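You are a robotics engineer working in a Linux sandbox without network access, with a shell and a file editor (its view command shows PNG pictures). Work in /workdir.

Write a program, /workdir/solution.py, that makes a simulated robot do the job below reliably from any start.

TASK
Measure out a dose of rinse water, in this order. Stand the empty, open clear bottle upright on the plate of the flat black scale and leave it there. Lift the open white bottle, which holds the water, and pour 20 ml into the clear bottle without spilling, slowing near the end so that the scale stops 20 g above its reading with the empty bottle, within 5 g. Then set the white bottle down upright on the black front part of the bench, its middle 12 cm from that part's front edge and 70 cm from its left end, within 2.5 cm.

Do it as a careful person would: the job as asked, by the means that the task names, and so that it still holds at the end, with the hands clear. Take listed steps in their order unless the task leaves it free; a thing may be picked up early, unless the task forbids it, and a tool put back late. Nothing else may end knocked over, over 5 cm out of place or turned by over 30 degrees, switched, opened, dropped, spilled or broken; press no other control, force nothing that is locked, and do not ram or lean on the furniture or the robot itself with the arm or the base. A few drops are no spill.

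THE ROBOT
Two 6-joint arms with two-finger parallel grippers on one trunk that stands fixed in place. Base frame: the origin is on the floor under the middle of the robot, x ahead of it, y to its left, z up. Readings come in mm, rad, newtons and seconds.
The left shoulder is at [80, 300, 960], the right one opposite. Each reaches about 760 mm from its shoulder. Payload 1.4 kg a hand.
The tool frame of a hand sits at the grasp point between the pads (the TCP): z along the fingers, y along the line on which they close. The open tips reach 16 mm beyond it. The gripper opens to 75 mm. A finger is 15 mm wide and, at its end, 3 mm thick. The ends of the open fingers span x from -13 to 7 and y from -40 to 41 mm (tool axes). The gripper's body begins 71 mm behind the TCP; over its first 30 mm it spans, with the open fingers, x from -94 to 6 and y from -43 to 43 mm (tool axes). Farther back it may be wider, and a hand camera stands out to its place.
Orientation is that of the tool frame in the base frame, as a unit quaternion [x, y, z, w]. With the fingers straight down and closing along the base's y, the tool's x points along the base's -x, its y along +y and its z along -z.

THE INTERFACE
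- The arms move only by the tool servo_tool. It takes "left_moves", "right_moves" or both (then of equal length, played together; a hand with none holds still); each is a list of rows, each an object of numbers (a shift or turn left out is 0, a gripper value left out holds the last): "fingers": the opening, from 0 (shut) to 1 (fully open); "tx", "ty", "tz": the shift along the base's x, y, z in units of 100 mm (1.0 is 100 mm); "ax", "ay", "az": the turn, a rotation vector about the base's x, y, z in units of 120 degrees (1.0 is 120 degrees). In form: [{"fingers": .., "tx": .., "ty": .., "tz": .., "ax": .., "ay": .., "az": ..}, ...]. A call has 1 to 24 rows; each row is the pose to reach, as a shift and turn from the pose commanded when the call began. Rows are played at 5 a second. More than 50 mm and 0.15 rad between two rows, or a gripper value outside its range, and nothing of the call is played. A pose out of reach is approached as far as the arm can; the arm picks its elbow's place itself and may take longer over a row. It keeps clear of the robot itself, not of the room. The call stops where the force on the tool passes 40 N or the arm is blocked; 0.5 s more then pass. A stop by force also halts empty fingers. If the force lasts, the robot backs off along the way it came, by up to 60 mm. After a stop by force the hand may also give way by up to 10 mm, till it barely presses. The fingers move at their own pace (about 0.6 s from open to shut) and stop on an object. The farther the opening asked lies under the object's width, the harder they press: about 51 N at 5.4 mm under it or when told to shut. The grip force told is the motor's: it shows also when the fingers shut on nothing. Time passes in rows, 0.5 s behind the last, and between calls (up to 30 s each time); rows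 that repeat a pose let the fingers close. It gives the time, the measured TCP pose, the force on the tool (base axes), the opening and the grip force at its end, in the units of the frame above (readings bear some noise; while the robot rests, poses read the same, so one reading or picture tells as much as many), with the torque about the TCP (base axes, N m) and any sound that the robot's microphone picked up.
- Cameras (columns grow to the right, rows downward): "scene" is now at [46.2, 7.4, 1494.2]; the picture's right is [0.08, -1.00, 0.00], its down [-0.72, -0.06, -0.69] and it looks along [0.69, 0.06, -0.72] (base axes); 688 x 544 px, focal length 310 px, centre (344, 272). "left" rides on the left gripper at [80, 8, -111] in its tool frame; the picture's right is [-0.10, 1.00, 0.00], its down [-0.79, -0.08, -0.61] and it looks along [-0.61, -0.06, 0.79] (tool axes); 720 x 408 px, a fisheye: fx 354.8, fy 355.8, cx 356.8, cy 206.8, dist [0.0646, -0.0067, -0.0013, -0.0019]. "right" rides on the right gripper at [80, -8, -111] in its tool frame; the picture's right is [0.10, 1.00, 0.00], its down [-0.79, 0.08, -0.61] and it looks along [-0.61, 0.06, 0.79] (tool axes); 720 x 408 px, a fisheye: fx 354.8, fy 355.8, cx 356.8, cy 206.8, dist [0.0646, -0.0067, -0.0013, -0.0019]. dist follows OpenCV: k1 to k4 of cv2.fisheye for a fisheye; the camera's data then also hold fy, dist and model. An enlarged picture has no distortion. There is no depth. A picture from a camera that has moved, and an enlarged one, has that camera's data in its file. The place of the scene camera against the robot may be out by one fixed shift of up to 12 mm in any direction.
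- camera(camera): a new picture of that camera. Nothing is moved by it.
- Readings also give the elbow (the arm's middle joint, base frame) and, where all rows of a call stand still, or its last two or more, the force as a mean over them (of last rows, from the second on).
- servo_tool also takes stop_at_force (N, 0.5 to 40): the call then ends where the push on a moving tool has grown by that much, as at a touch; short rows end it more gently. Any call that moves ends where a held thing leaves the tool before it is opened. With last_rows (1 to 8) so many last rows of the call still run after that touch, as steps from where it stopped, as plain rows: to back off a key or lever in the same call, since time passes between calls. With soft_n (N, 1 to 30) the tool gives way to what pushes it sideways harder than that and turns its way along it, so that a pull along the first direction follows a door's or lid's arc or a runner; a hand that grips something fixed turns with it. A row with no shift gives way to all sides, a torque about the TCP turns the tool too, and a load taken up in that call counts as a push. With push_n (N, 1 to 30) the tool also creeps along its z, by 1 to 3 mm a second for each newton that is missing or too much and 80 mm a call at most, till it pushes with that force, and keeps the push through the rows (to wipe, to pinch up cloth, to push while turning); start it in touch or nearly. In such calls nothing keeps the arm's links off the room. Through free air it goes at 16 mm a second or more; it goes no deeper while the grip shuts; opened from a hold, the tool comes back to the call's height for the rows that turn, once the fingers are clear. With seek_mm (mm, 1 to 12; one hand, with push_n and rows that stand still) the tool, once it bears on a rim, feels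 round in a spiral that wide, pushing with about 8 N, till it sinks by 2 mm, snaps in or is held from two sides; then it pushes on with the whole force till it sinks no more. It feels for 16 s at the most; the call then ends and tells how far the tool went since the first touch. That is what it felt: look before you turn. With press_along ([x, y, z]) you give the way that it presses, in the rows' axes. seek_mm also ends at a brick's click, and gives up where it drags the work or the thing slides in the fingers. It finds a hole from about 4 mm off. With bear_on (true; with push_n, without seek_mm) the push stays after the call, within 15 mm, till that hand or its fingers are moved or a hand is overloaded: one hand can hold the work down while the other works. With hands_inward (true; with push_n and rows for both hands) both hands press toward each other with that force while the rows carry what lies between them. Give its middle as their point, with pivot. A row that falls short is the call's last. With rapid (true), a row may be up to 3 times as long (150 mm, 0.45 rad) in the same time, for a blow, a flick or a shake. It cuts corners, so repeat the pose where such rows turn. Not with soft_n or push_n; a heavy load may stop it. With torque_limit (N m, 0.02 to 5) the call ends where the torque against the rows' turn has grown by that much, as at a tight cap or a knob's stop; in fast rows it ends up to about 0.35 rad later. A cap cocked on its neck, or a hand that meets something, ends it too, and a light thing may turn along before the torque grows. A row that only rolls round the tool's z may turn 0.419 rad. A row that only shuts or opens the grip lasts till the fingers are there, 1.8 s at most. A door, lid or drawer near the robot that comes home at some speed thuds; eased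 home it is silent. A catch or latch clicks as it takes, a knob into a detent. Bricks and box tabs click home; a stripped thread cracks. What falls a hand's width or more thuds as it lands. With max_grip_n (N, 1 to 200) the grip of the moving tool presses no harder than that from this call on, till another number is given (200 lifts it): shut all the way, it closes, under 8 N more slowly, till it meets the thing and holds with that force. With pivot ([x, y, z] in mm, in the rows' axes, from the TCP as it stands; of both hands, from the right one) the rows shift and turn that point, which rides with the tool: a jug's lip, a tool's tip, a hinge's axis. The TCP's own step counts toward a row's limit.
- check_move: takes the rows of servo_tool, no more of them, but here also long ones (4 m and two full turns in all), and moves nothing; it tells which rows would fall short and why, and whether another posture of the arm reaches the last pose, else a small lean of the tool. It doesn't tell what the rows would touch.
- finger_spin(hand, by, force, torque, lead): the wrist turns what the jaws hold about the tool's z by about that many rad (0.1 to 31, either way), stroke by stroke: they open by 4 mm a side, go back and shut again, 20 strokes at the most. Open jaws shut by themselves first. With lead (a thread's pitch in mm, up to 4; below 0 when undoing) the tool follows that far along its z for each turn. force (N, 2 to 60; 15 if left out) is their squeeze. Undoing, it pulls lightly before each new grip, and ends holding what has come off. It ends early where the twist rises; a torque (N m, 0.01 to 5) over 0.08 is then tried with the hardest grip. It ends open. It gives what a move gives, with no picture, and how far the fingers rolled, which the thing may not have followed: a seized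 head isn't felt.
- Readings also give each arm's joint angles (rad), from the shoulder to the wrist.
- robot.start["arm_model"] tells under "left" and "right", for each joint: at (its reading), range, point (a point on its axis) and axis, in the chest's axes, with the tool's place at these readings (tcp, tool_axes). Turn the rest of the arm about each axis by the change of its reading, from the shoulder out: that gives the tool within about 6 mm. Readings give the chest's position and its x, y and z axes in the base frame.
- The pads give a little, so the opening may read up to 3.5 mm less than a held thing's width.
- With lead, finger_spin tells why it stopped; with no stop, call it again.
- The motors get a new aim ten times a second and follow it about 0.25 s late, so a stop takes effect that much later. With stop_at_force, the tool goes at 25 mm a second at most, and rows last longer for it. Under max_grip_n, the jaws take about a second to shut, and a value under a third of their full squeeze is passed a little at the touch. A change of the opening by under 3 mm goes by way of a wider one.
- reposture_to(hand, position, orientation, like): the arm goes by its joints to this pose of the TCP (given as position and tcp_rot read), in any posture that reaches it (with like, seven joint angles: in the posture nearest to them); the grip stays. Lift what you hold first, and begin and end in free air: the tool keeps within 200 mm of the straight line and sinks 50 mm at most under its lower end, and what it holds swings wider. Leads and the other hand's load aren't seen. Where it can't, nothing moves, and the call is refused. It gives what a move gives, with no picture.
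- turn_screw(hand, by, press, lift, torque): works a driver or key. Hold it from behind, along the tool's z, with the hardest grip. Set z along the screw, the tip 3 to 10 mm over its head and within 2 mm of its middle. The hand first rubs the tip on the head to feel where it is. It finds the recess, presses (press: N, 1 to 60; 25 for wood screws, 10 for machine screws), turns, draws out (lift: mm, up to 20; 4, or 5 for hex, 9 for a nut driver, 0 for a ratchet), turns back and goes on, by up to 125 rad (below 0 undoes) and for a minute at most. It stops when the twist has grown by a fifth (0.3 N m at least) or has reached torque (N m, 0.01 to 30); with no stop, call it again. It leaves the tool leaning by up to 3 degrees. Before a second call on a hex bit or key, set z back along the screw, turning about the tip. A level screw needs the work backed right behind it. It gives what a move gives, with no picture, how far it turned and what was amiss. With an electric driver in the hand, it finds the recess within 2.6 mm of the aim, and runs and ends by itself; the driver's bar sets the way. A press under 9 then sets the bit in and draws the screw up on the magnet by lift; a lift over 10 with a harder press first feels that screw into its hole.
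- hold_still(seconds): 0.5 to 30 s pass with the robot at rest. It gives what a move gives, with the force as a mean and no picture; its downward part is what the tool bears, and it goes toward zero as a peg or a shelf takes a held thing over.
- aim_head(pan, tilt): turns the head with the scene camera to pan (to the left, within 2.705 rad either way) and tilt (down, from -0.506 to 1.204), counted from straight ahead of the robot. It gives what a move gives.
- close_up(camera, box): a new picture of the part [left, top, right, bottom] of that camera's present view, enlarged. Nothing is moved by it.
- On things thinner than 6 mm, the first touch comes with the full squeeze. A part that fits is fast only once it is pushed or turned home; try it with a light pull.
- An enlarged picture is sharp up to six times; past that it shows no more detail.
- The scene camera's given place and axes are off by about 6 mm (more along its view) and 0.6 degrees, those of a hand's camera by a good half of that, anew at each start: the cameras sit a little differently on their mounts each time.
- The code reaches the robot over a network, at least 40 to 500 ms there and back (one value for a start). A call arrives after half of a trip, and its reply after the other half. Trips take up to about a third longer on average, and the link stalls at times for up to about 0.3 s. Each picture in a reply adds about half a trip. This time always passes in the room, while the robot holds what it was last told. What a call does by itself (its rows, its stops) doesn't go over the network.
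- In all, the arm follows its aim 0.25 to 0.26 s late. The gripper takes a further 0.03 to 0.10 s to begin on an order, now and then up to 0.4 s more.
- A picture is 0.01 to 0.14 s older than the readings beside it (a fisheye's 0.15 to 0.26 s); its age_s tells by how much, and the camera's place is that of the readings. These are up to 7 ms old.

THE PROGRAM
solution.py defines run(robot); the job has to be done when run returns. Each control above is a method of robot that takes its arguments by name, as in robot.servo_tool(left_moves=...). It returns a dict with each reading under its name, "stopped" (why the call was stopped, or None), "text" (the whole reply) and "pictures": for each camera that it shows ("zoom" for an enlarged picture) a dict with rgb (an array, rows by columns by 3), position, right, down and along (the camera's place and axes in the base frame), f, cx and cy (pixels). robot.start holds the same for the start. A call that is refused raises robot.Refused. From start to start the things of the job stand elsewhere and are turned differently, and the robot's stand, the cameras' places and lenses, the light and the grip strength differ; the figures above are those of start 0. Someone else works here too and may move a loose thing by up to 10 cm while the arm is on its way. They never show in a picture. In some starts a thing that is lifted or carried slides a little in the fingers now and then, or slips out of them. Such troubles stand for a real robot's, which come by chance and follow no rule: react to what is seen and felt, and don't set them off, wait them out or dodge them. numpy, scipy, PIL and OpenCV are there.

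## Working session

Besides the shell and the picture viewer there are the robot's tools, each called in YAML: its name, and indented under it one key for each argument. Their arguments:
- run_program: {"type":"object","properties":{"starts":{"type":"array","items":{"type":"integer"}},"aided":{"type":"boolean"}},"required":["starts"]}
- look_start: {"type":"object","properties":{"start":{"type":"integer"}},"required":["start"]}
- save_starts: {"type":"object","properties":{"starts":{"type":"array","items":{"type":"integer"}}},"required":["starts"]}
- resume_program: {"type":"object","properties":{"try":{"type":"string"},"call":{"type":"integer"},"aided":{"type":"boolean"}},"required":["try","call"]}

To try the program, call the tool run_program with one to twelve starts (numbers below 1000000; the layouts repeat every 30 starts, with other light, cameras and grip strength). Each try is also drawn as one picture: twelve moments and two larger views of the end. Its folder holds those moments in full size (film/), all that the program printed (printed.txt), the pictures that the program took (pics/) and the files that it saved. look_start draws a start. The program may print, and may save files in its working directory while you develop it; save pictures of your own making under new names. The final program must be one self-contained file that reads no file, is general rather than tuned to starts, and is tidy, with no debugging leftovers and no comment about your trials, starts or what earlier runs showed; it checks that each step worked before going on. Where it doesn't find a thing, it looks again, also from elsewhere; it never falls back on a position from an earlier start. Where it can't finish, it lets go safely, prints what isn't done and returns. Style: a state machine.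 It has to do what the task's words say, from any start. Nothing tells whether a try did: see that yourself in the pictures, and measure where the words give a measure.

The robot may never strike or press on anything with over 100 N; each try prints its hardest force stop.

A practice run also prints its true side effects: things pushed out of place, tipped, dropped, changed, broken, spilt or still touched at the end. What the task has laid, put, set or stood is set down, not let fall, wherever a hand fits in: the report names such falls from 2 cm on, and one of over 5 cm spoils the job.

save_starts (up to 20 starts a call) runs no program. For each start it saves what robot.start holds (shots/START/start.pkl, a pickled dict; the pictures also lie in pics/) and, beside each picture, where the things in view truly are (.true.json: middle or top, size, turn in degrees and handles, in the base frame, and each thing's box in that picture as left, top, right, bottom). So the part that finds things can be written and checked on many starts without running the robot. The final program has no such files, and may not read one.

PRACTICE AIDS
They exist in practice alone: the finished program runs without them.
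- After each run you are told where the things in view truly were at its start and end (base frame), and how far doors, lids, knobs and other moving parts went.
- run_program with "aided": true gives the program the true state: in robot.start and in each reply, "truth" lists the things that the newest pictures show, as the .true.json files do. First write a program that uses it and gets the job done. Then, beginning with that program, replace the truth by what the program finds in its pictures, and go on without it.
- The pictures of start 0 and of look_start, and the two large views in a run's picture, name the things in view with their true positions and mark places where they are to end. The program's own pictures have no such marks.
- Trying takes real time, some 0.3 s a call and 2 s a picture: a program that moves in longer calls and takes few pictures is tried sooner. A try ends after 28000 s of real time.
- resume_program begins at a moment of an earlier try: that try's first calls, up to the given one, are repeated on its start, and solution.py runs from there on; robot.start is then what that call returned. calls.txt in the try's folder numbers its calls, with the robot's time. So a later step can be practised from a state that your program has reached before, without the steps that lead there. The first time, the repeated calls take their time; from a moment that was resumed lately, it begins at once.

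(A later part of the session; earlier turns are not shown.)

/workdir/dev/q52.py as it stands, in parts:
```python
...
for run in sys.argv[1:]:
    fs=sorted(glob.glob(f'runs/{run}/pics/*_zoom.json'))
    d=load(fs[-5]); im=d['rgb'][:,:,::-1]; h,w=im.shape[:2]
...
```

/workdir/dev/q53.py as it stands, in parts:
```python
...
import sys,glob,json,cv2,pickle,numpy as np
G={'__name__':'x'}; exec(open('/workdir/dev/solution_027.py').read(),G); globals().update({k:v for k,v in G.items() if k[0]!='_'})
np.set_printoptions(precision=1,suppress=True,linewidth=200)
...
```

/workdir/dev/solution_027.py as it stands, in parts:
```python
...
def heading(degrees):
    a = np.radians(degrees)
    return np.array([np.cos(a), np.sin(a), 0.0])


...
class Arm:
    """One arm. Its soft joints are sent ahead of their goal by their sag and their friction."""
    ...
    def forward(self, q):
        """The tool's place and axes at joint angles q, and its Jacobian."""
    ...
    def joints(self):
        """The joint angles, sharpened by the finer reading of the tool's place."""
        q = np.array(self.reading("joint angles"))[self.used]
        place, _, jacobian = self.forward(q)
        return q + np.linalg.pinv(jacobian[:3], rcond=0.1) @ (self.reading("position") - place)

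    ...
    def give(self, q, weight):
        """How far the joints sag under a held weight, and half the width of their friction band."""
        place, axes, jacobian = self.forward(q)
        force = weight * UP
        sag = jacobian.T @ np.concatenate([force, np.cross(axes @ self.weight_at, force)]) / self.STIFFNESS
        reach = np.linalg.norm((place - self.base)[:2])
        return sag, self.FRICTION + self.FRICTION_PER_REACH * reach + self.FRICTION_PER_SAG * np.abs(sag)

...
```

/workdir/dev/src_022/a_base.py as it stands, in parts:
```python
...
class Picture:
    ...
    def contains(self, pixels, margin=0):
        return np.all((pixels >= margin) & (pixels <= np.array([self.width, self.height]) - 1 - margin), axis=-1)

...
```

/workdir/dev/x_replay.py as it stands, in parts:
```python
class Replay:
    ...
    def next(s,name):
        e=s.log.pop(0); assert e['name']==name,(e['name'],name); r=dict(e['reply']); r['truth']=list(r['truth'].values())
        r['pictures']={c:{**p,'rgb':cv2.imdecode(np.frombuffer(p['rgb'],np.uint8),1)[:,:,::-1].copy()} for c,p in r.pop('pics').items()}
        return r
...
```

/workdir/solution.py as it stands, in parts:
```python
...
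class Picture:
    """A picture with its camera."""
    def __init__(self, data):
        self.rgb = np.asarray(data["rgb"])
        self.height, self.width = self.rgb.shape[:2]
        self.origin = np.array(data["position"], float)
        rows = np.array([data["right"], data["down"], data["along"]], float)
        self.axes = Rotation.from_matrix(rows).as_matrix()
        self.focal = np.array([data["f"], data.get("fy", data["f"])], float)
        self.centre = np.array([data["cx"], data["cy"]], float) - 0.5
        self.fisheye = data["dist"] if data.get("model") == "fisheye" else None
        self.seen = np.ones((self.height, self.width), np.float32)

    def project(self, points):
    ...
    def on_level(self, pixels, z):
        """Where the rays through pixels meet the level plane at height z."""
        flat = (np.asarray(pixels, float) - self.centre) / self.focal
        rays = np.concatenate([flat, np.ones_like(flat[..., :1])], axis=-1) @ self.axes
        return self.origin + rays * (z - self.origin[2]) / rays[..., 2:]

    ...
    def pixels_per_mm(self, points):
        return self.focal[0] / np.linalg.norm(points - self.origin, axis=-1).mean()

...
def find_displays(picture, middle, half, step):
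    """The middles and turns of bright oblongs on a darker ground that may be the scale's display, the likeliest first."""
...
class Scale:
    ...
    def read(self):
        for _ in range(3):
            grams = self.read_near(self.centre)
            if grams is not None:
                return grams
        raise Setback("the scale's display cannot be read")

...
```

View /workdir/v/a.png

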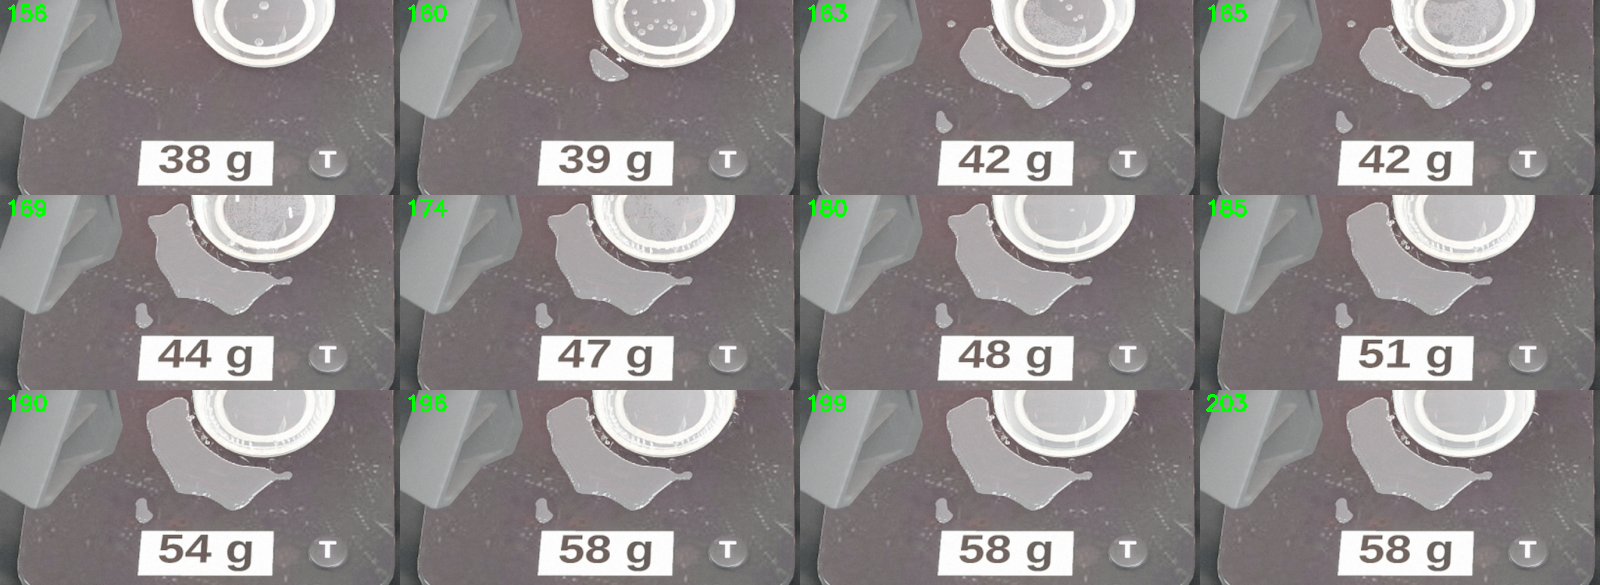

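```bash
cd /workdir; for r in 018_start28 019_start28 020_start28; do echo $r; grep -n "WAY = " -A2 runs/$r/solution.py | cut -c1-150; grep "grams" runs/$r/printed.txt | grep lip | awk '{if($4!=p)print; p=$4}' | cut -c1-110 | head -14; done
cat > dev/q54.py <<'EOF'
"""the plate round the bottle at the end of each run"""
import sys,glob,json,cv2,numpy as np
G={'__name__':'x'}; exec(open('/workdir/dev/solution_027.py').read(),G); globals().update({k:v for k,v in G.items() if k[0]!='_'})
def load(f):
    d=json.load(open(f)); d['rgb']=cv2.imread(f[:-5]+'.png')[:,:,::-1].copy(); return d
tiles=[]
for run in sys.argv[1:]:
    fs=[f for f in sorted(glob.glob(f'runs/{run}/pics/*_zoom.json')) if json.load(open(f))['position'][2]>1300]
    p=Picture(load(fs[-1])); c=find_displays(p,p.on_level(np.array([p.width/2,p.height/2]),778.),(55,70),.5)[0][0]
    p=Picture(load(fs[-5])); a=p.project(c+[85,-15,0]); k=p.pixels_per_mm(c[None])*75
    im=cv2.getRectSubPix(p.rgb[:,:,::-1].copy(),(int(2*k),int(1.6*k)),tuple(map(float,a)))
    t=cv2.resize(im,(260,208),interpolation=cv2.INTER_CUBIC); t=(255*(t/255.)**.7).astype(np.uint8)
    cv2.putText(t,run.replace('_start',' '),(3,14),0,.5,(0,255,0),1); tiles.append(t)
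while len(tiles)%6: tiles.append(tiles[0]*0)
cv2.imwrite('v/a.png',np.vstack([np.hstack(tiles[i:i+6]) for i in range(0,len(tiles),6)]))
EOF
python dev/q54.py 018_start28 019_start28 020_start28 021_start28 $(cd runs; ls -d 022_* 023_* 028_*| grep -v 131)
```

```text
018_start28
 174.0 #128   grams 38 tilt 72.0 read 72.1 true 69 lip [-1.6  5.8 14.6]
 232.7 #186   grams 39 tilt 81.5 read 81.6 true 78 lip [ 1.7  6.6 10.8]
 235.4 #189   grams 44 tilt 82.0 read 82.1 true 79 lip [1.  6.3 9.5]
 239.9 #194   grams 47 tilt 82.5 read 82.9 true 80 lip [1.  6.6 9.2]
 243.0 #196   grams 48 tilt 82.5 read 82.9 true 80 lip [1.  6.5 9.2]
 244.1 #198   grams 49 tilt 83.0 read 83.0 true 80 lip [1.6 5.8 8.2]
 245.4 #200   grams 51 tilt 83.0 read 83.1 true 80 lip [1.6 5.8 8.2]
 246.7 #204   grams 53 tilt 83.0 read 83.1 true 80 lip [1.6 5.8 9.2]
 402.1 #316   grams 54 tilt 72.0 read 72.3 true 70 lip [-1.6  3.  13.3]
019_start28
 229.5 #183   grams 38 tilt 81.0 read 81.0 true 78 lip [1.5 5.6 9.8]
020_start28
883:    WAY = np.array([(0, -120, 0, 30), (30, -70, 0, 35), (55, -32, 0, 20), (62, -9, 0, 24), (68, -5, 2, 17),
884-                    (72, -2, 3, 13), (74, 0.5, 1.5, 10), (78, 0.5, 0, 7.5)])
885-
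 116.1 # 89   grams 40 tilt 74.0 read 73.7 true 71 lip [ 3.5  5.6 11. ]
 127.2 #101   grams 38 tilt 75.4 read 75.3 true 72 lip [ 3.7  4.1 11.7]
 186.1 #152   grams 40 tilt 81.3 read 81.3 true 78 lip [4.5 2.2 8.8]
 189.5 #155   grams 44 tilt 81.7 read 81.6 true 78 lip [4.5 2.  8.8]
 194.0 #160   grams 47 tilt 82.0 read 82.0 true 78 lip [4.5 1.8 9.8]
 198.8 #165   grams 50 tilt 82.4 read 82.6 true 79 lip [3.9 2.  8.5]
 202.5 #167   grams 51 tilt 82.4 read 82.6 true 79 lip [3.9 2.  8.5]
 203.6 #169   grams 52 tilt 82.7 read 82.6 true 79 lip [3.9 2.  8.5]
 206.2 #173   grams 53 tilt 82.7 read 82.6 true 79 lip [3.9 2.  9.5]
 207.3 #175   grams 54 tilt 82.9 read 83.0 true 79 lip [3.8 1.7 9.5]
 208.6 #177   grams 55 tilt 82.9 read 83.0 true 79 lip [3.8 1.8 9.5]
 209.8 #179   grams 56 tilt 82.9 read 83.0 true 79 lip [3.8 1.8 9.5]
 211.1 #181   grams 57 tilt 82.9 read 83.0 true 79 lip [3.8 1.8 9.5]
 213.5 #185   grams 58 tilt 82.9 read 83.0 true 79 lip [3.8 1.8 9.5]Traceback (most recent call last):
  File "/workdir/dev/q54.py", line 9, in <module>
    p=Picture(load(fs[-1])); c=find_displays(p,p.on_level(np.array([p.width/2,p.height/2]),778.),(55,70),.5)[0][0]
                               ~~~~~~~~~~~~~~~~~~~~~~~~~~~~~~~~~~~~~~~~~~~~~~~~~~~~~~~~~~~~~~~~~~~~~~~~~~~~~^^^
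IndexError: list index out of range
```

View /workdir/v/a.png

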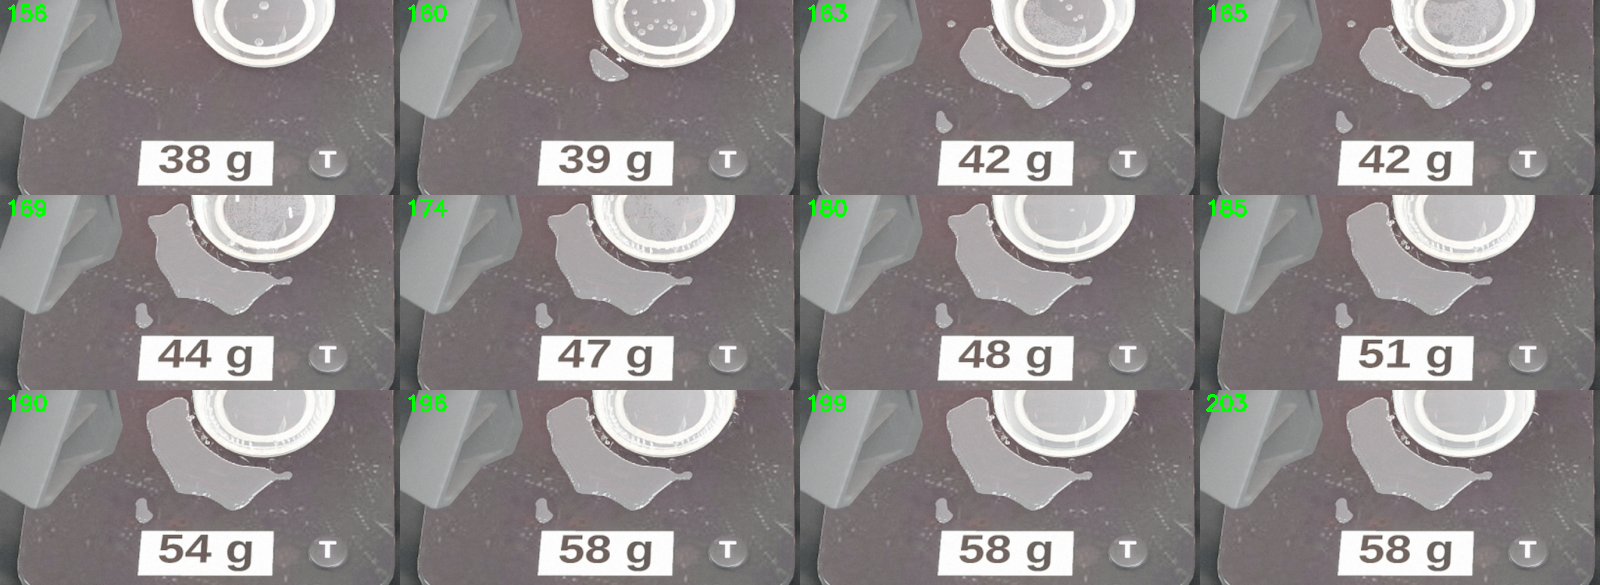

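```bash
cd /workdir; python - <<'EOF'
s=open('dev/q54.py').read()
s=s.replace("""    p=Picture(load(fs[-1])); c=find_displays(p,p.on_level(np.array([p.width/2,p.height/2]),778.),(55,70),.5)[0][0]
    p=Picture(load(fs[-5]));""","""    for i in range(len(fs)-1,0,-1):
        p=Picture(load(fs[i])); r=find_displays(p,p.on_level(np.array([p.width/2,p.height/2]),778.),(55,70),.5)
        if r: c=r[0][0]; break
    def score(f):
        p=Picture(load(f)); return (bool(p.contains(p.project(c+np.array([[150,60,0],[150,-80,0],[20,0,0]]))).all()),p.focal[0])
    p=Picture(load(max(fs[-6:],key=score)));""")
open('dev/q54.py','w').write(s)
EOF
rm v/a.png; python dev/q54.py 018_start28 020_start28 021_start28 $(cd runs; ls -d 022_* 023_* 028_*| grep -v 131)
```

```text
(no output)
```

View /workdir/v/a.png

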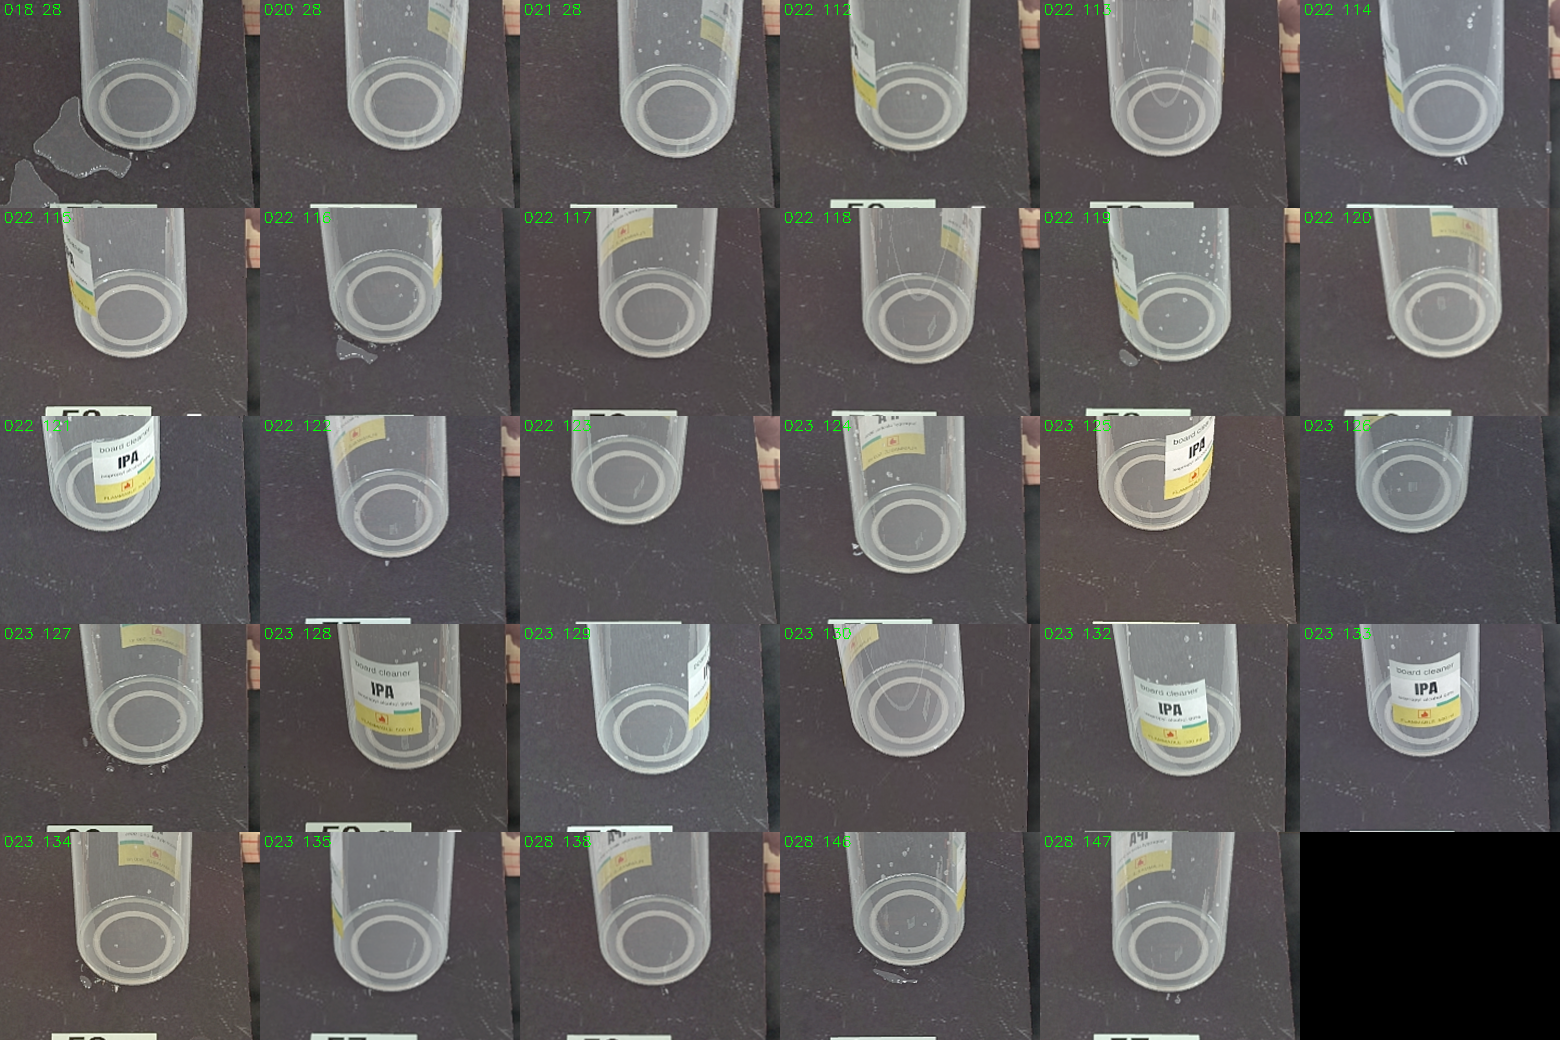

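```bash
cd /workdir; L=""; for r in $(cd runs; ls -d 00[89]_* 01[0-8]_* 020_* 021_*); do n=$(grep -c "grams 5[0-9] tilt" runs/$r/printed.txt); if [ $n -gt 0 ] && grep -q "^Poured\|END" runs/$r/printed.txt; then L="$L $r"; echo -n "$r: "; grep "grams 4[1-9] tilt" runs/$r/printed.txt | head -1 | sed 's/.*true/true/'; fi; done; echo $L > v/old.txt; rm v/a.png; python dev/q54.py $L
```

```text
011_start2: true 78 lip [-2.6  0.9 14.8]
011_start4: true 79 lip [-1.9 -0.2 14.5]
013_start4: 014_start5: true 78 lip [ 2.9 -1.3  8.8]
014_start6: true 78 lip [ 3.5 -1.7  9.8]
014_start7: true 78 lip [3.2 1.7 8.8]
014_start9: true 78 lip [1.8 2.1 9.8]
015_start6: true 78 lip [-0.1 -2.   8.8]
017_start10: true 78 lip [ 0.7 -1.6 11.8]
017_start11: true 79 lip [-0.1 -2.  10.5]
017_start12: true 78 lip [ 2.6  2.5 10.8]
017_start13: true 78 lip [2.8 3.9 9.8]
017_start14: true 79 lip [1.7 0.6 8.5]
017_start15: true 78 lip [2.7 8.9 9.8]
017_start16: true 78 lip [ 1.3 -2.5 10.8]
017_start17: true 78 lip [ 1.   1.1 12.8]
018_start18: true 79 lip [ 1.9  1.9 10.5]
018_start19: true 79 lip [-0.2  3.  13.5]
018_start20: true 78 lip [ 2.2 -0.5 10.8]
018_start21: true 78 lip [ 2.4  1.2 10.8]
018_start22: true 78 lip [ 2.6  2.6 10.8]
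018_start23: true 78 lip [ 0.6  3.5 12.8]
018_start24: true 78 lip [ 0.8  0.1 12.8]
018_start26: true 79 lip [ 1.4 -2.2 11.5]
018_start27: true 78 lip [ 2.   3.3 10.8]
018_start28: true 79 lip [1.  6.3 9.5]
018_start29: true 78 lip [1.8 1.7 8.8]
020_start18: true 78 lip [1.6 2.4 8.8]
020_start19: true 78 lip [ 1.9  4.6 10.8]
020_start25: true 71 lip [ 6.3 10.9  9. ]
020_start28: true 78 lip [4.5 2.  8.8]
021_start15: true 73 lip [-1.5 -1.4 11.4]
021_start19: true 78 lip [-0.1  3.6  8.8]
021_start25: true 73 lip [ 1.3  1.7 11.4]
021_start28: true 76 lip [1.3 5.9 8.5]
021_start6: true 78 lip [ 1.7 -3.8  8.8]
021_start8: true 78 lip [1.  1.7 9.8]
```

View /workdir/v/a.png

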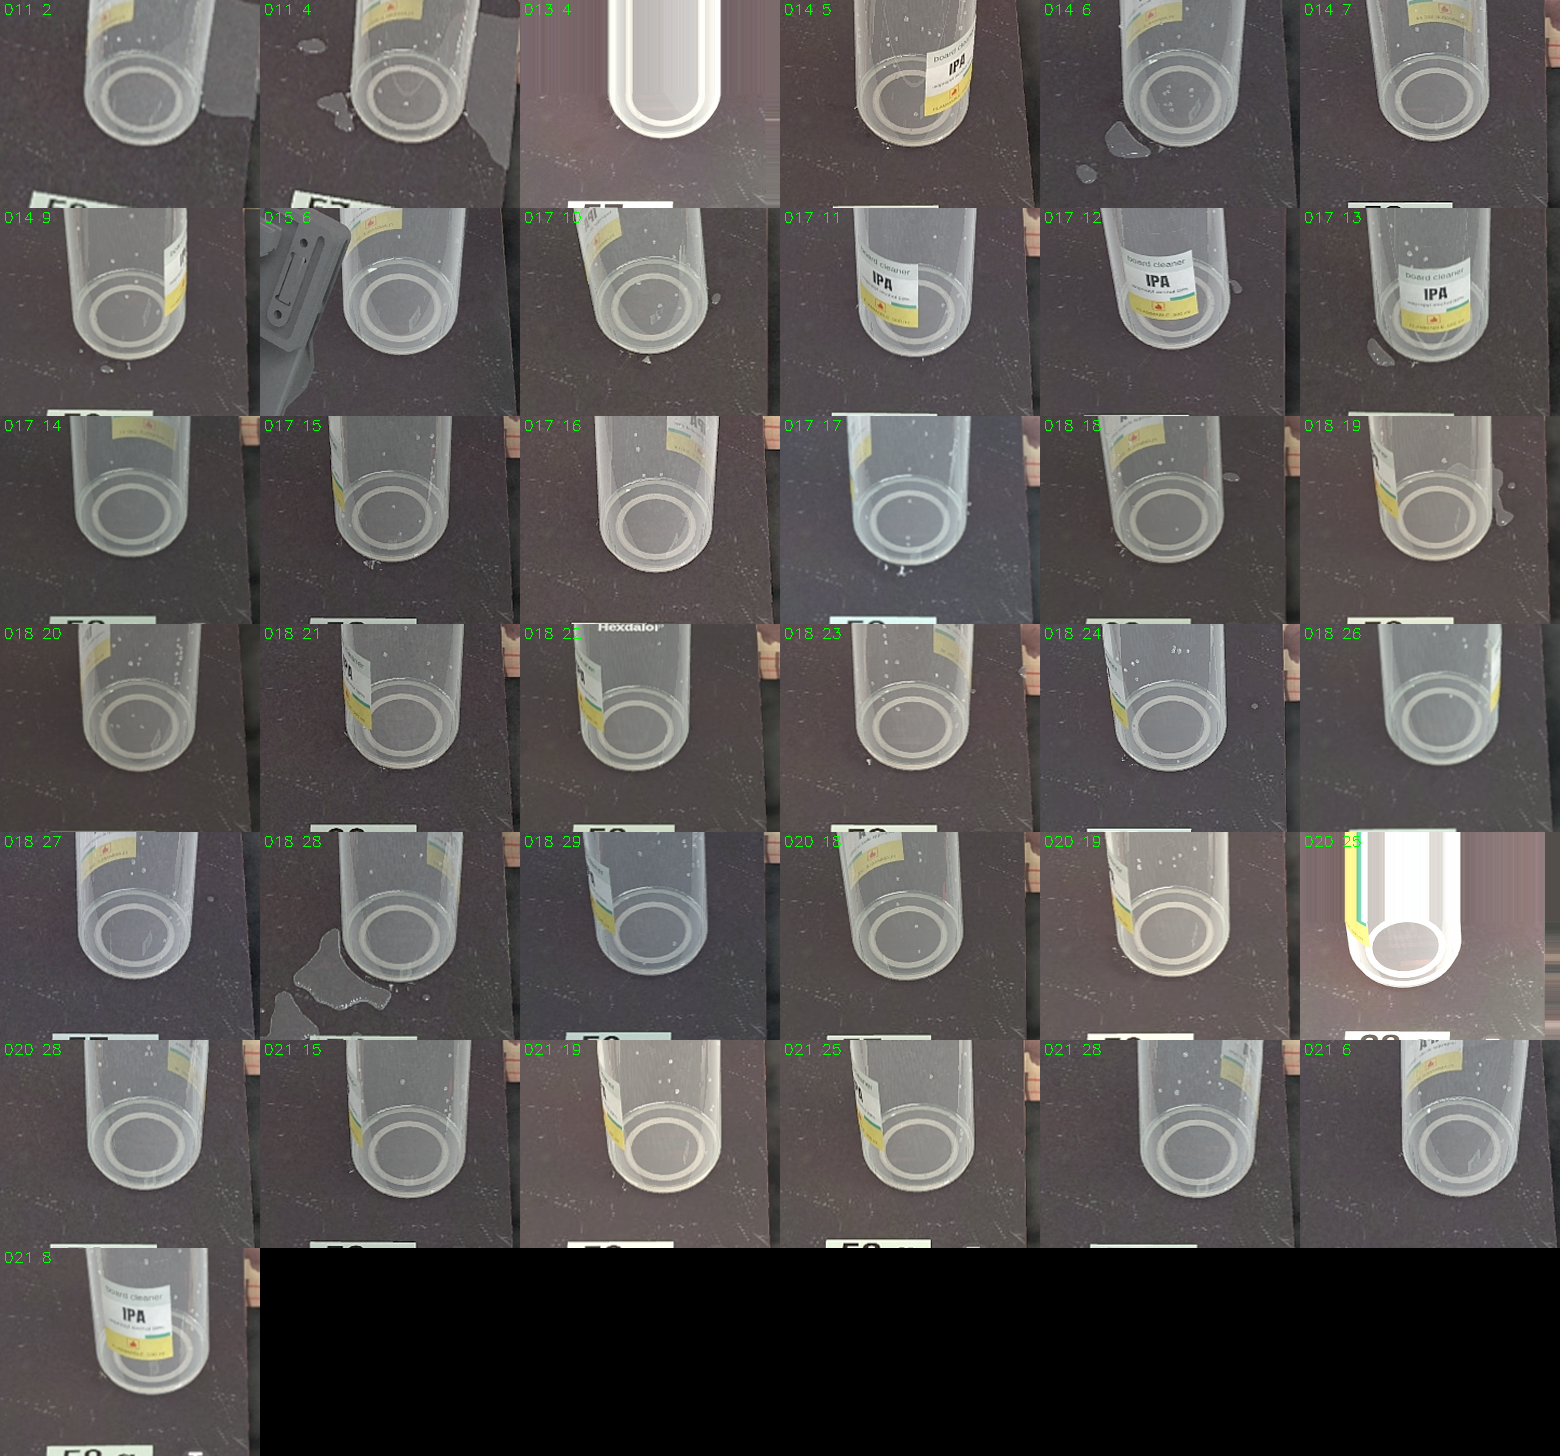

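```bash
cd /workdir; for i in $(seq 56); do pgrep -f q53.py >/dev/null || break; sleep 10; done; ls v/lip_*.pkl | wc -l; cat > dev/q55.py <<'EOF'
import pickle,glob,sys,numpy as np
np.set_printoptions(precision=1,suppress=True,linewidth=200)
rows=[]
for f in sorted(sum((glob.glob(f'v/lip_{p}*.pkl') for p in sys.argv[1:]),[])):
    out=pickle.load(open(f,'rb')); g=38; flow=[]; pre=None
    for i,o in enumerate(out):
        if 'g' in o: g=o['g'] or g; continue
        nxt=next((x['g'] for x in out[i+1:i+2] if 'g' in x),None)
        if nxt and nxt>38 and o['tilt']>75 and o['q'][1]>.6: flow.append([*o['lip'],o['side'],o['tilt']])
    if not flow: print(f,'none'); continue
    flow=np.array(flow); m=np.median(flow,0); rows.append([*m,*flow[0,:4],*flow[-1,:4]])
    print(f[6:-4],len(flow),'median',m,'first',flow[0,:4],'last',flow[-1,:4],'lowest %.1f'%flow[:,2].min())
rows=np.array(rows); print(rows.mean(0)); print(rows.std(0))
EOF
python dev/q55.py 02
```

```text
18
022_start112 5 median [ 3.9 -3.6  7.9 -2.4 79.5] first [ 3.8 -3.7  7.  -2.6] last [ 4.2 -4.3  7.4 -3.1] lowest 7.0
022_start113 3 median [ 0.8  0.7  7.4  1.1 80.3] first [0.4 0.6 7.  0.7] last [1.4 0.7 7.4 1.1] lowest 7.0
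022_start114 11 median [ 0.6 -1.3  7.6 -1.1 79.5] first [ 0.9 -2.9  8.5 -2.6] last [0.  1.3 7.6 1.3] lowest 5.2
022_start115 5 median [ 3.3 -4.   7.7 -3.  78.9] first [ 3.3 -3.6  7.3 -2.7] last [ 3.2 -4.   8.1 -3.1] lowest 7.3
022_start116 6 median [ 0.  -0.9  8.2 -0.9 79.7] first [ 2.2 -0.9  7.8 -0.3] last [-0.7 -1.1  8.5 -1.3] lowest 7.8
022_start117 5 median [ 0.4 -2.4  7.8 -2.2 78.9] first [ 1.1 -2.3  7.8 -1.9] last [ 0.1 -2.5  8.1 -2.4] lowest 7.8
022_start118 5 median [ 2.2 -1.1  7.3 -0.5 78.5] first [ 3.9 -1.1  7.9 -0.1] last [ 2.2 -1.1  7.3 -0.5] lowest 7.3
022_start119 6 median [ 0.6 -1.8  8.  -1.6 80.3] first [ 0.2 -1.5  7.9 -1.4] last [ 0.9 -1.9  8.6 -1.6] lowest 7.9
022_start120 5 median [ 1.3 -2.5  8.  -2.  78.3] first [ 1.3 -1.7  8.5 -1.3] last [ 1.  -2.5  8.  -2.1] lowest 6.8
022_start121 6 median [-0.7 -1.5  7.6 -1.6 79.5] first [-0.8 -1.1  8.  -1.3] last [-0.5 -1.8  7.4 -1.9] lowest 7.4
022_start122 6 median [-0.7 -1.4  8.1 -1.5 78.7] first [-0.6 -1.3  7.7 -1.4] last [-0.8 -1.6  8.1 -1.8] lowest 7.7
022_start123 5 median [ 2.7 -4.5  6.6 -3.6 79.9] first [ 2.5 -4.   6.8 -3.3] last [ 2.2 -4.5  6.6 -3.8] lowest 6.5
023_start124 3 median [ 1.9  2.   7.2  2.4 79.3] first [2.8 1.4 6.1 2.1] last [1.9 2.  7.2 2.4] lowest 6.1
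023_start125 11 median [ 1.1  0.7  7.6  1.3 78.5] first [ 0.4 -3.7  8.1 -3.4] last [1.4 2.  7.  2.3] lowest 5.9
023_start126 6 median [-2.8 -1.5  8.6 -2.1 80.1] first [-1.6 -1.5  8.5 -1.8] last [-2.8 -1.7  8.8 -2.4] lowest 8.3
023_start127 6 median [ 0.1 -2.3  8.4 -2.2 79.5] first [-0.1 -2.1  8.3 -2.1] last [ 0.9 -3.   8.2 -2.7] lowest 8.2
023_start128 5 median [ 1.1 -2.8  7.6 -2.4 77.9] first [ 1.3 -1.6  9.5 -1.2] last [ 0.6 -2.9  8.  -2.6] lowest 7.4
027_start138 8 median [ 0.7 -2.8  8.3 -2.5 78.9] first [ 0.6 -2.3  8.3 -2. ] last [ 1.5 -3.4  8.5 -2.9] lowest 8.2
[ 0.9 -1.7  7.8 -1.4 79.2  1.2 -1.8  7.8 -1.5  0.9 -1.7  7.8 -1.4]
[1.5 1.6 0.5 1.5 0.7 1.6 1.4 0.8 1.3 1.6 2.  0.6 1.9]
```

```bash
cd /workdir; md5sum solution.py; pgrep -fc q53.py; ls v/lip_*.pkl | wc -l; python dev/q55.py 02 | tail -20
```

```text
296a7a7c94421b94565521ee6c73ac89  solution.py
0
35
023_start129 6 median [ 0.7 -2.4  8.2 -2.2 79.8] first [ 0.7 -2.   8.2 -1.7] last [ 1.  -2.7  8.7 -2.4] lowest 7.9
023_start130 7 median [ 0.3  2.5  6.5  2.5 80.3] first [0.1 2.1 6.5 2.1] last [0.8 2.7 6.4 2.8] lowest 6.4
023_start132 4 median [ 0.4 -3.3  7.2 -3.1 79.8] first [ 0.7 -1.9  8.8 -1.7] last [-0.  -3.4  7.3 -3.3] lowest 6.1
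023_start133 5 median [-2.5 -2.8  7.2 -3.2 79.7] first [-2.5 -2.3  7.2 -2.9] last [-2.2 -3.1  7.2 -3.6] lowest 7.2
023_start134 6 median [ 1.9 -1.5  8.2 -1.  80.1] first [ 1.9 -1.6  7.3 -1.1] last [ 1.9 -1.6  8.7 -1. ] lowest 7.3
023_start135 13 median [-1.2  1.3  7.9  0.7 78.3] first [-1.5 -3.5  8.2 -3.8] last [0.5 2.2 7.6 2.3] lowest 5.7
027_start136 6 median [ 0.3 -2.5  8.4 -2.2 79.9] first [ 0.3 -2.3  8.1 -2.1] last [ 0.2 -2.8  8.6 -2.6] lowest 8.0
027_start137 4 median [ 0.4 -4.5  6.8 -4.3 78.9] first [-0.5 -4.1  6.7 -4.1] last [ 0.2 -4.6  7.1 -4.4] lowest 6.7
027_start138 8 median [ 0.7 -2.8  8.3 -2.5 78.9] first [ 0.6 -2.3  8.3 -2. ] last [ 1.5 -3.4  8.5 -2.9] lowest 8.2
027_start139 5 median [ 2.  -4.4  7.2 -3.7 79.8] first [ 1.8 -4.1  7.3 -3.4] last [ 2.4 -4.9  7.  -4.1] lowest 7.0
027_start140 14 median [ 0.3  1.2  7.6  1.3 78.9] first [ 0.1 -3.5  8.1 -3.4] last [-0.3  2.5  7.5  2.3] lowest 6.2
027_start141 6 median [-0.1 -1.7  8.6 -1.7 79.7] first [-0.6 -1.7  7.6 -1.8] last [ 2.3 -2.1  8.9 -1.4] lowest 7.6
027_start142 7 median [-0.9  2.5  8.1  2.3 82.3] first [-0.9  2.5  8.2  2.2] last [0.4 2.  7.1 2. ] lowest 7.1
027_start143 5 median [ 1.4 -1.9  8.  -1.5 79.4] first [ 0.8 -1.7  7.8 -1.4] last [ 2.1 -2.2  8.3 -1.6] lowest 7.8
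027_start144 7 median [ 0.6 -1.5  7.9 -1.3 79.8] first [-1.1 -1.2  7.8 -1.5] last [ 0.1 -1.5  8.1 -1.4] lowest 7.8
027_start145 12 median [ 1.4 -2.2  7.9 -1.9 78.3] first [ 1.1 -4.6  7.6 -4.2] last [ 2.2 -2.7  8.  -2.1] lowest 7.0
027_start146 6 median [-1.5 -2.5  7.5 -2.7 80.2] first [ 1.1 -2.   7.5 -1.7] last [-1.8 -3.1  7.5 -3.5] lowest 6.7
027_start147 6 median [-0.8 -3.8  8.  -3.8 79.6] first [ 0.3 -3.3  8.1 -3.1] last [-0.7 -3.9  8.3 -4. ] lowest 7.8
[ 0.5 -1.7  7.7 -1.4 79.5  0.7 -2.   7.8 -1.7  0.7 -1.7  7.8 -1.5]
[1.4 1.9 0.5 1.8 0.8 1.5 1.7 0.7 1.6 1.5 2.2 0.6 2.1]
```

```bash
cd /workdir; cat > dev/q56.py <<'EOF'
"""creep of the large joints during each pour against their lead at its start"""
import sys,pickle,numpy as np
G={'__name__':'x'}; exec(open('/workdir/dev/solution_027.py').read(),G); globals().update({k:v for k,v in G.items() if k[0]!='_'})
np.set_printoptions(precision=1,suppress=True,linewidth=200,sign=' ')
def recs(run):
    with open(f'runs/{run}/log.pkl','rb') as f:
        while True:
            try: r=pickle.load(f)
            except EOFError: return
            r['reply'].pop('pics'); yield r
class L: pass
for run in sys.argv[1:]:
    R=list(recs(run)); l=L(); l.readings=dict(R[0]['reply']); arm=Arm(l,'right'); arm.weight_at=np.array([5,0,0.]); segs=[]; cur=None
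    for r in R[1:]:
        l.readings.update(r['reply'])
        if 'right' not in r['arms']: continue
        a=r['arms']['right']
        if 'pour' in r['stack'] and 'cut' not in r['stack']:
            if cur is None: cur=[last]; segs.append(cur)
            cur.append((r['reply'].get('clock',l.readings['clock']),arm.joints(),a['aim'],a['bias'],r['name']))
        else: cur=None
        last=(l.readings['clock'],arm.joints(),a['aim'],a['bias'],r['name'])
    for s in segs:
        if len(s)<12: continue
        t0,q0,aim,bias,_=s[0]; sag,band=arm.give(q0,2.85); J=arm.forward(q0)[2][:3,:3]
        mv=[x for x in s if x[4]=='servo_tool']; q1=mv[1][1]; q2=s[-1][1]
        d=J@(q2-q0)[:3]
        print(run,'%3.0f s'%(s[-1][0]-t0),'lead',1000*(aim-q0-sag)[:3],'bias',1000*bias[:3],'band',1000*band[:3],'| early',1000*(q1-q0)[:3],'later',1000*(q2-q1)[:3],'| tcp',np.array([d@heading(128),d@heading(38),d[2]]))
EOF
python dev/q56.py $(cd runs; ls -d 021_* 028_*)
```

```text
021_start15  48 s lead [  0.8 -16.5   6.9] bias [ 1.1 -2.2 -0.1] band [  3.5  15.6   8.4] | early [ 1.6 -1.8  4.8] later [-0.7 -4.1  2. ] | tcp [ 0.8 -1.3  0.5]
021_start15  39 s lead [ -0.2 -13.7   2.9] bias [ 1.1 -1.7  0.3] band [  3.5  15.6   8.4] | early [ 0.6 -1.8  3.7] later [-0.2 -2.7 -0.3] | tcp [ 0.4 -0.7  1.2]
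021_start15  57 s lead [ 2.  15.9 -8.5] bias [ 1.1  3.  -2.3] band [  3.5  15.7   8.4] | early [ 0.7  1.9 -2. ] later [ 0.7  3.9 -4.6] | tcp [ 0.6  1.7 -0.5]
021_start19  32 s lead [  2.8 -15.4  -9.1] bias [ 1.8 -1.  -3. ] band [  3.5  16.1   8.5] | early [ 0.2 -0.3 -6. ] later [ 1.3 -2.6 -1.3] | tcp [ 0.8  1.6  5.1]
021_start19  96 s lead [-2.4 16.4  0.8] bias [ 1.   0.9  0.8] band [  3.5  16.2   8.6] | early [-2.1  4.2 -2.4] later [-0.5  5.1  2.9] | tcp [-1.7 -0.3 -6. ]
021_start25  70 s lead [  4.1 -21.   10.7] bias [ 3.5 -5.   3.7] band [  3.5  17.2   8.8] | early [ 1.6 -4.1 11.4] later [ 1.6 -6.8  0.4] | tcp [ 2.4 -1.3  1.9]
021_start25  64 s lead [ -0.7  -3.  -10.4] bias [ 1.   2.6 -4.4] band [  3.5  17.2   8.8] | early [-0.  -1.3 -7.9] later [-0.2 -1.3  1.1] | tcp [-0.3  1.   4.8]
021_start28  31 s lead [  1.  -16.3  10.5] bias [-0.1 -3.3  3.7] band [  3.5  15.5   8.4] | early [ 0.5 -2.8  6.4] later [-1.2 -0.6  1.9] | tcp [-0.1 -1.9 -1.7]
021_start28  59 s lead [  2.2  17.2   0.9] bias [-0.9  2.8 -0.9] band [  3.5  15.5   8.4] | early [ 2.3  4.2 -0. ] later [-0.6  3.2  3.7] | tcp [ 1.1 -0.4 -5.9]
021_start28  23 s lead [  2.1 -14.2 -10.5] bias [ 0.4 -1.7 -5.1] band [  3.5  15.5   8.4] | early [-1.4 -3.4 -3.1] later [ 2.5 -0.7 -1.2] | tcp [ 0.5  1.   4.3]
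021_start28  54 s lead [  1.7  19.8 -10. ] bias [ 0.4  5.6 -4.4] band [  3.5  15.5   8.4] | early [ 1.3  7.  -2.4] later [ 0.3  1.6 -1.8] | tcp [ 0.7  1.2 -3.2]
021_start6  72 s lead [  2.3 -13.7  -5.1] bias [-0.5 -0.6  0.4] band [  3.5  13.9   8. ] | early [ 0.6 -2.8 -1.6] later [ 1.  -5.  -3.4] | tcp [ 0.6  1.4  5.9]
021_start8  77 s lead [  0.1  14.8   1.4] bias [-0.7 -2.2 -2.3] band [  3.5  17.1   8.8] | early [ 0.5  3.2 -0.4] later [-1.2  5.3  0.1] | tcp [-0.5 -0.  -5.5]
028_start138  76 s lead [ 3.9 13.3 -7.8] bias [ 0.8 -1.1 -0.4] band [  3.5  16.4   8.6] | early [ 1.1  1.6 -5.5] later [ 3.1  4.5 -3.4] | tcp [ 2.5  2.2  0.1]
028_start138  58 s lead [ 2.6 -3.7 -1.1] bias [ 1.  -0.2 -1.8] band [  3.5  16.3   8.6] | early [ 0.1  0.6 -1. ] later [ 0.9 -2.3  0.1] | tcp [ 0.6  0.2  1.5]
028_start146  96 s lead [  3.  -17.  -10.1] bias [ 0.1 -2.8 -4.5] band [  3.5  15.5   8.4] | early [ 1.6 -2.3 -8.1] later [ 0.5 -8.4 -3.3] | tcp [  1.    2.6  11.2]
028_start147  89 s lead [  3.4 -13.  -15.4] bias [ 0.3  1.1 -8.4] band [  3.5  15.7   8.5] | early [ 2.8 -0.2 -9.8] later [ 0.1 -8.2 -2.1] | tcp [  1.2   2.7  10.2]
```

```bash
cd /workdir; sed -n 36,47p runs/028_start138/printed.txt | cut -c1-200; python - <<'EOF'
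import pickle,glob
for f in sorted(glob.glob('v/lip_02*.pkl')):
    g=[o['g'] for o in pickle.load(open(f,'rb')) if o.get('g')]
    i=next(i for i,x in enumerate(g) if x>38); print(f[6:-4],*g[i:-4][-22:])
EOF
```

```text
  92.1 # 60     off centre 0.4
  94.5 # 61   approached; true foot [ 647. -147.  760.] 0 was [ 647. -147.  760.]
 100.1 # 64   picked white bottle 66.4 42.3
 100.1 # 64 BRING [147 s]
 100.1 # 65   look_for clear bottle 12 [1.19] [-0.1 -3.8  0. ]
 102.3 # 67   sight clear bottle 14 [0.96] arm-true [-0.2  2.1 -6.9] skew [ 0.5 -1.6 -0.4] slip [0.8 3.8 0.4] tilt 0
 111.1 # 70   qualities [0.58, 0.49]
BRING: the white bottle's mouth is not to be seen
 111.1 # 70 RECOVER [170 s]
 125.2 # 76   lags [2.  5.7 9.2 0.4] landed at 27.6
 125.2 # 77   before opening [ 656. -144.  755.] 19
 129.8 # 79   set white bottle offset [ 4.2  7.8 35. ]
022_start112 41 43 46 47 50 52 54 55 59 59 59 59 59
022_start113 40 44 46 51 53 54 55 56 57 57 58 58 58 58 58
022_start114 46 45 48 49 52 52 52 52 52 52 52 52 52 52 52 53 54 57 56 56 56 56
022_start115 41 42 46 47 50 51 54 55 58 58 58 58 58
022_start116 39 43 43 47 48 51 52 56 57 59 60 60 60 60
022_start117 39 43 44 46 47 49 50 54 56 58 58 58 58 58
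022_start118 40 44 45 49 50 54 55 58 58 58 58 58
022_start119 41 42 46 46 49 50 52 53 56 57 58 58 58 58 58
022_start120 39 42 42 45 47 53 55 58 58 58 58 58
022_start121 41 42 45 45 48 49 51 52 55 56 57 58 58 58 58 58
022_start122 41 42 45 47 50 51 54 54 54 54 57 57 57 57 57
022_start123 40 44 46 50 51 54 55 58 58 58 58 58
023_start124 41 43 49 50 56 57 57 57 57
023_start125 50 50 50 50 50 50 50 50 50 50 50 50 50 50 50 50 50 57 57 57 57 57
023_start126 40 44 44 47 49 52 53 56 57 58 58 58 58 58
023_start127 42 43 46 47 50 51 52 53 53 55 60 60 60 60 60
023_start128 39 44 46 50 51 55 56 59 59 59 59 59
023_start129 40 45 46 50 51 53 54 56 57 59 58 58 58 58
023_start130 40 42 43 46 48 50 51 54 56 56 56 59 60 60 60 60
023_start132 42 43 49 50 53 54 58 58 58 58 58
023_start133 41 42 45 45 49 50 53 54 57 57 57 57 57
023_start134 40 44 45 49 50 53 53 55 56 57 58 58 58 58 58
023_start135 50 50 50 50 50 50 50 50 50 50 50 51 50 50 50 53 54 57 57 57 57 57
027_start136 42 42 44 44 46 47 50 51 54 55 58 57 57 57 57
027_start137 40 44 46 49 51 55 57 58 59 59 59 59
027_start138 39 42 42 44 44 47 48 48 48 51 52 54 55 58 58 58 58 58
027_start139 40 44 45 48 49 52 53 56 56 56 56 56
027_start140 54 54 54 54 54 54 54 54 54 54 54 54 54 54 54 54 54 59 60 60 60 60
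027_start141 42 44 48 49 50 50 52 51 55 56 59 59 59 59 59
027_start142 39 41 42 45 46 49 50 52 53 56 57 59 60 60 60 60
027_start143 45 46 49 50 52 53 55 54 57 57 57 57 57
027_start144 39 42 43 45 45 48 48 50 51 54 54 57 57 57 57 57
027_start145 44 44 44 44 44 44 44 44 44 44 44 46 50 51 54 55 57 58 58 58 58 58
027_start146 41 43 47 49 52 53 53 53 53 53 61 62 62 62 62
027_start147 39 43 44 47 48 51 52 55 56 57 57 57 57
```

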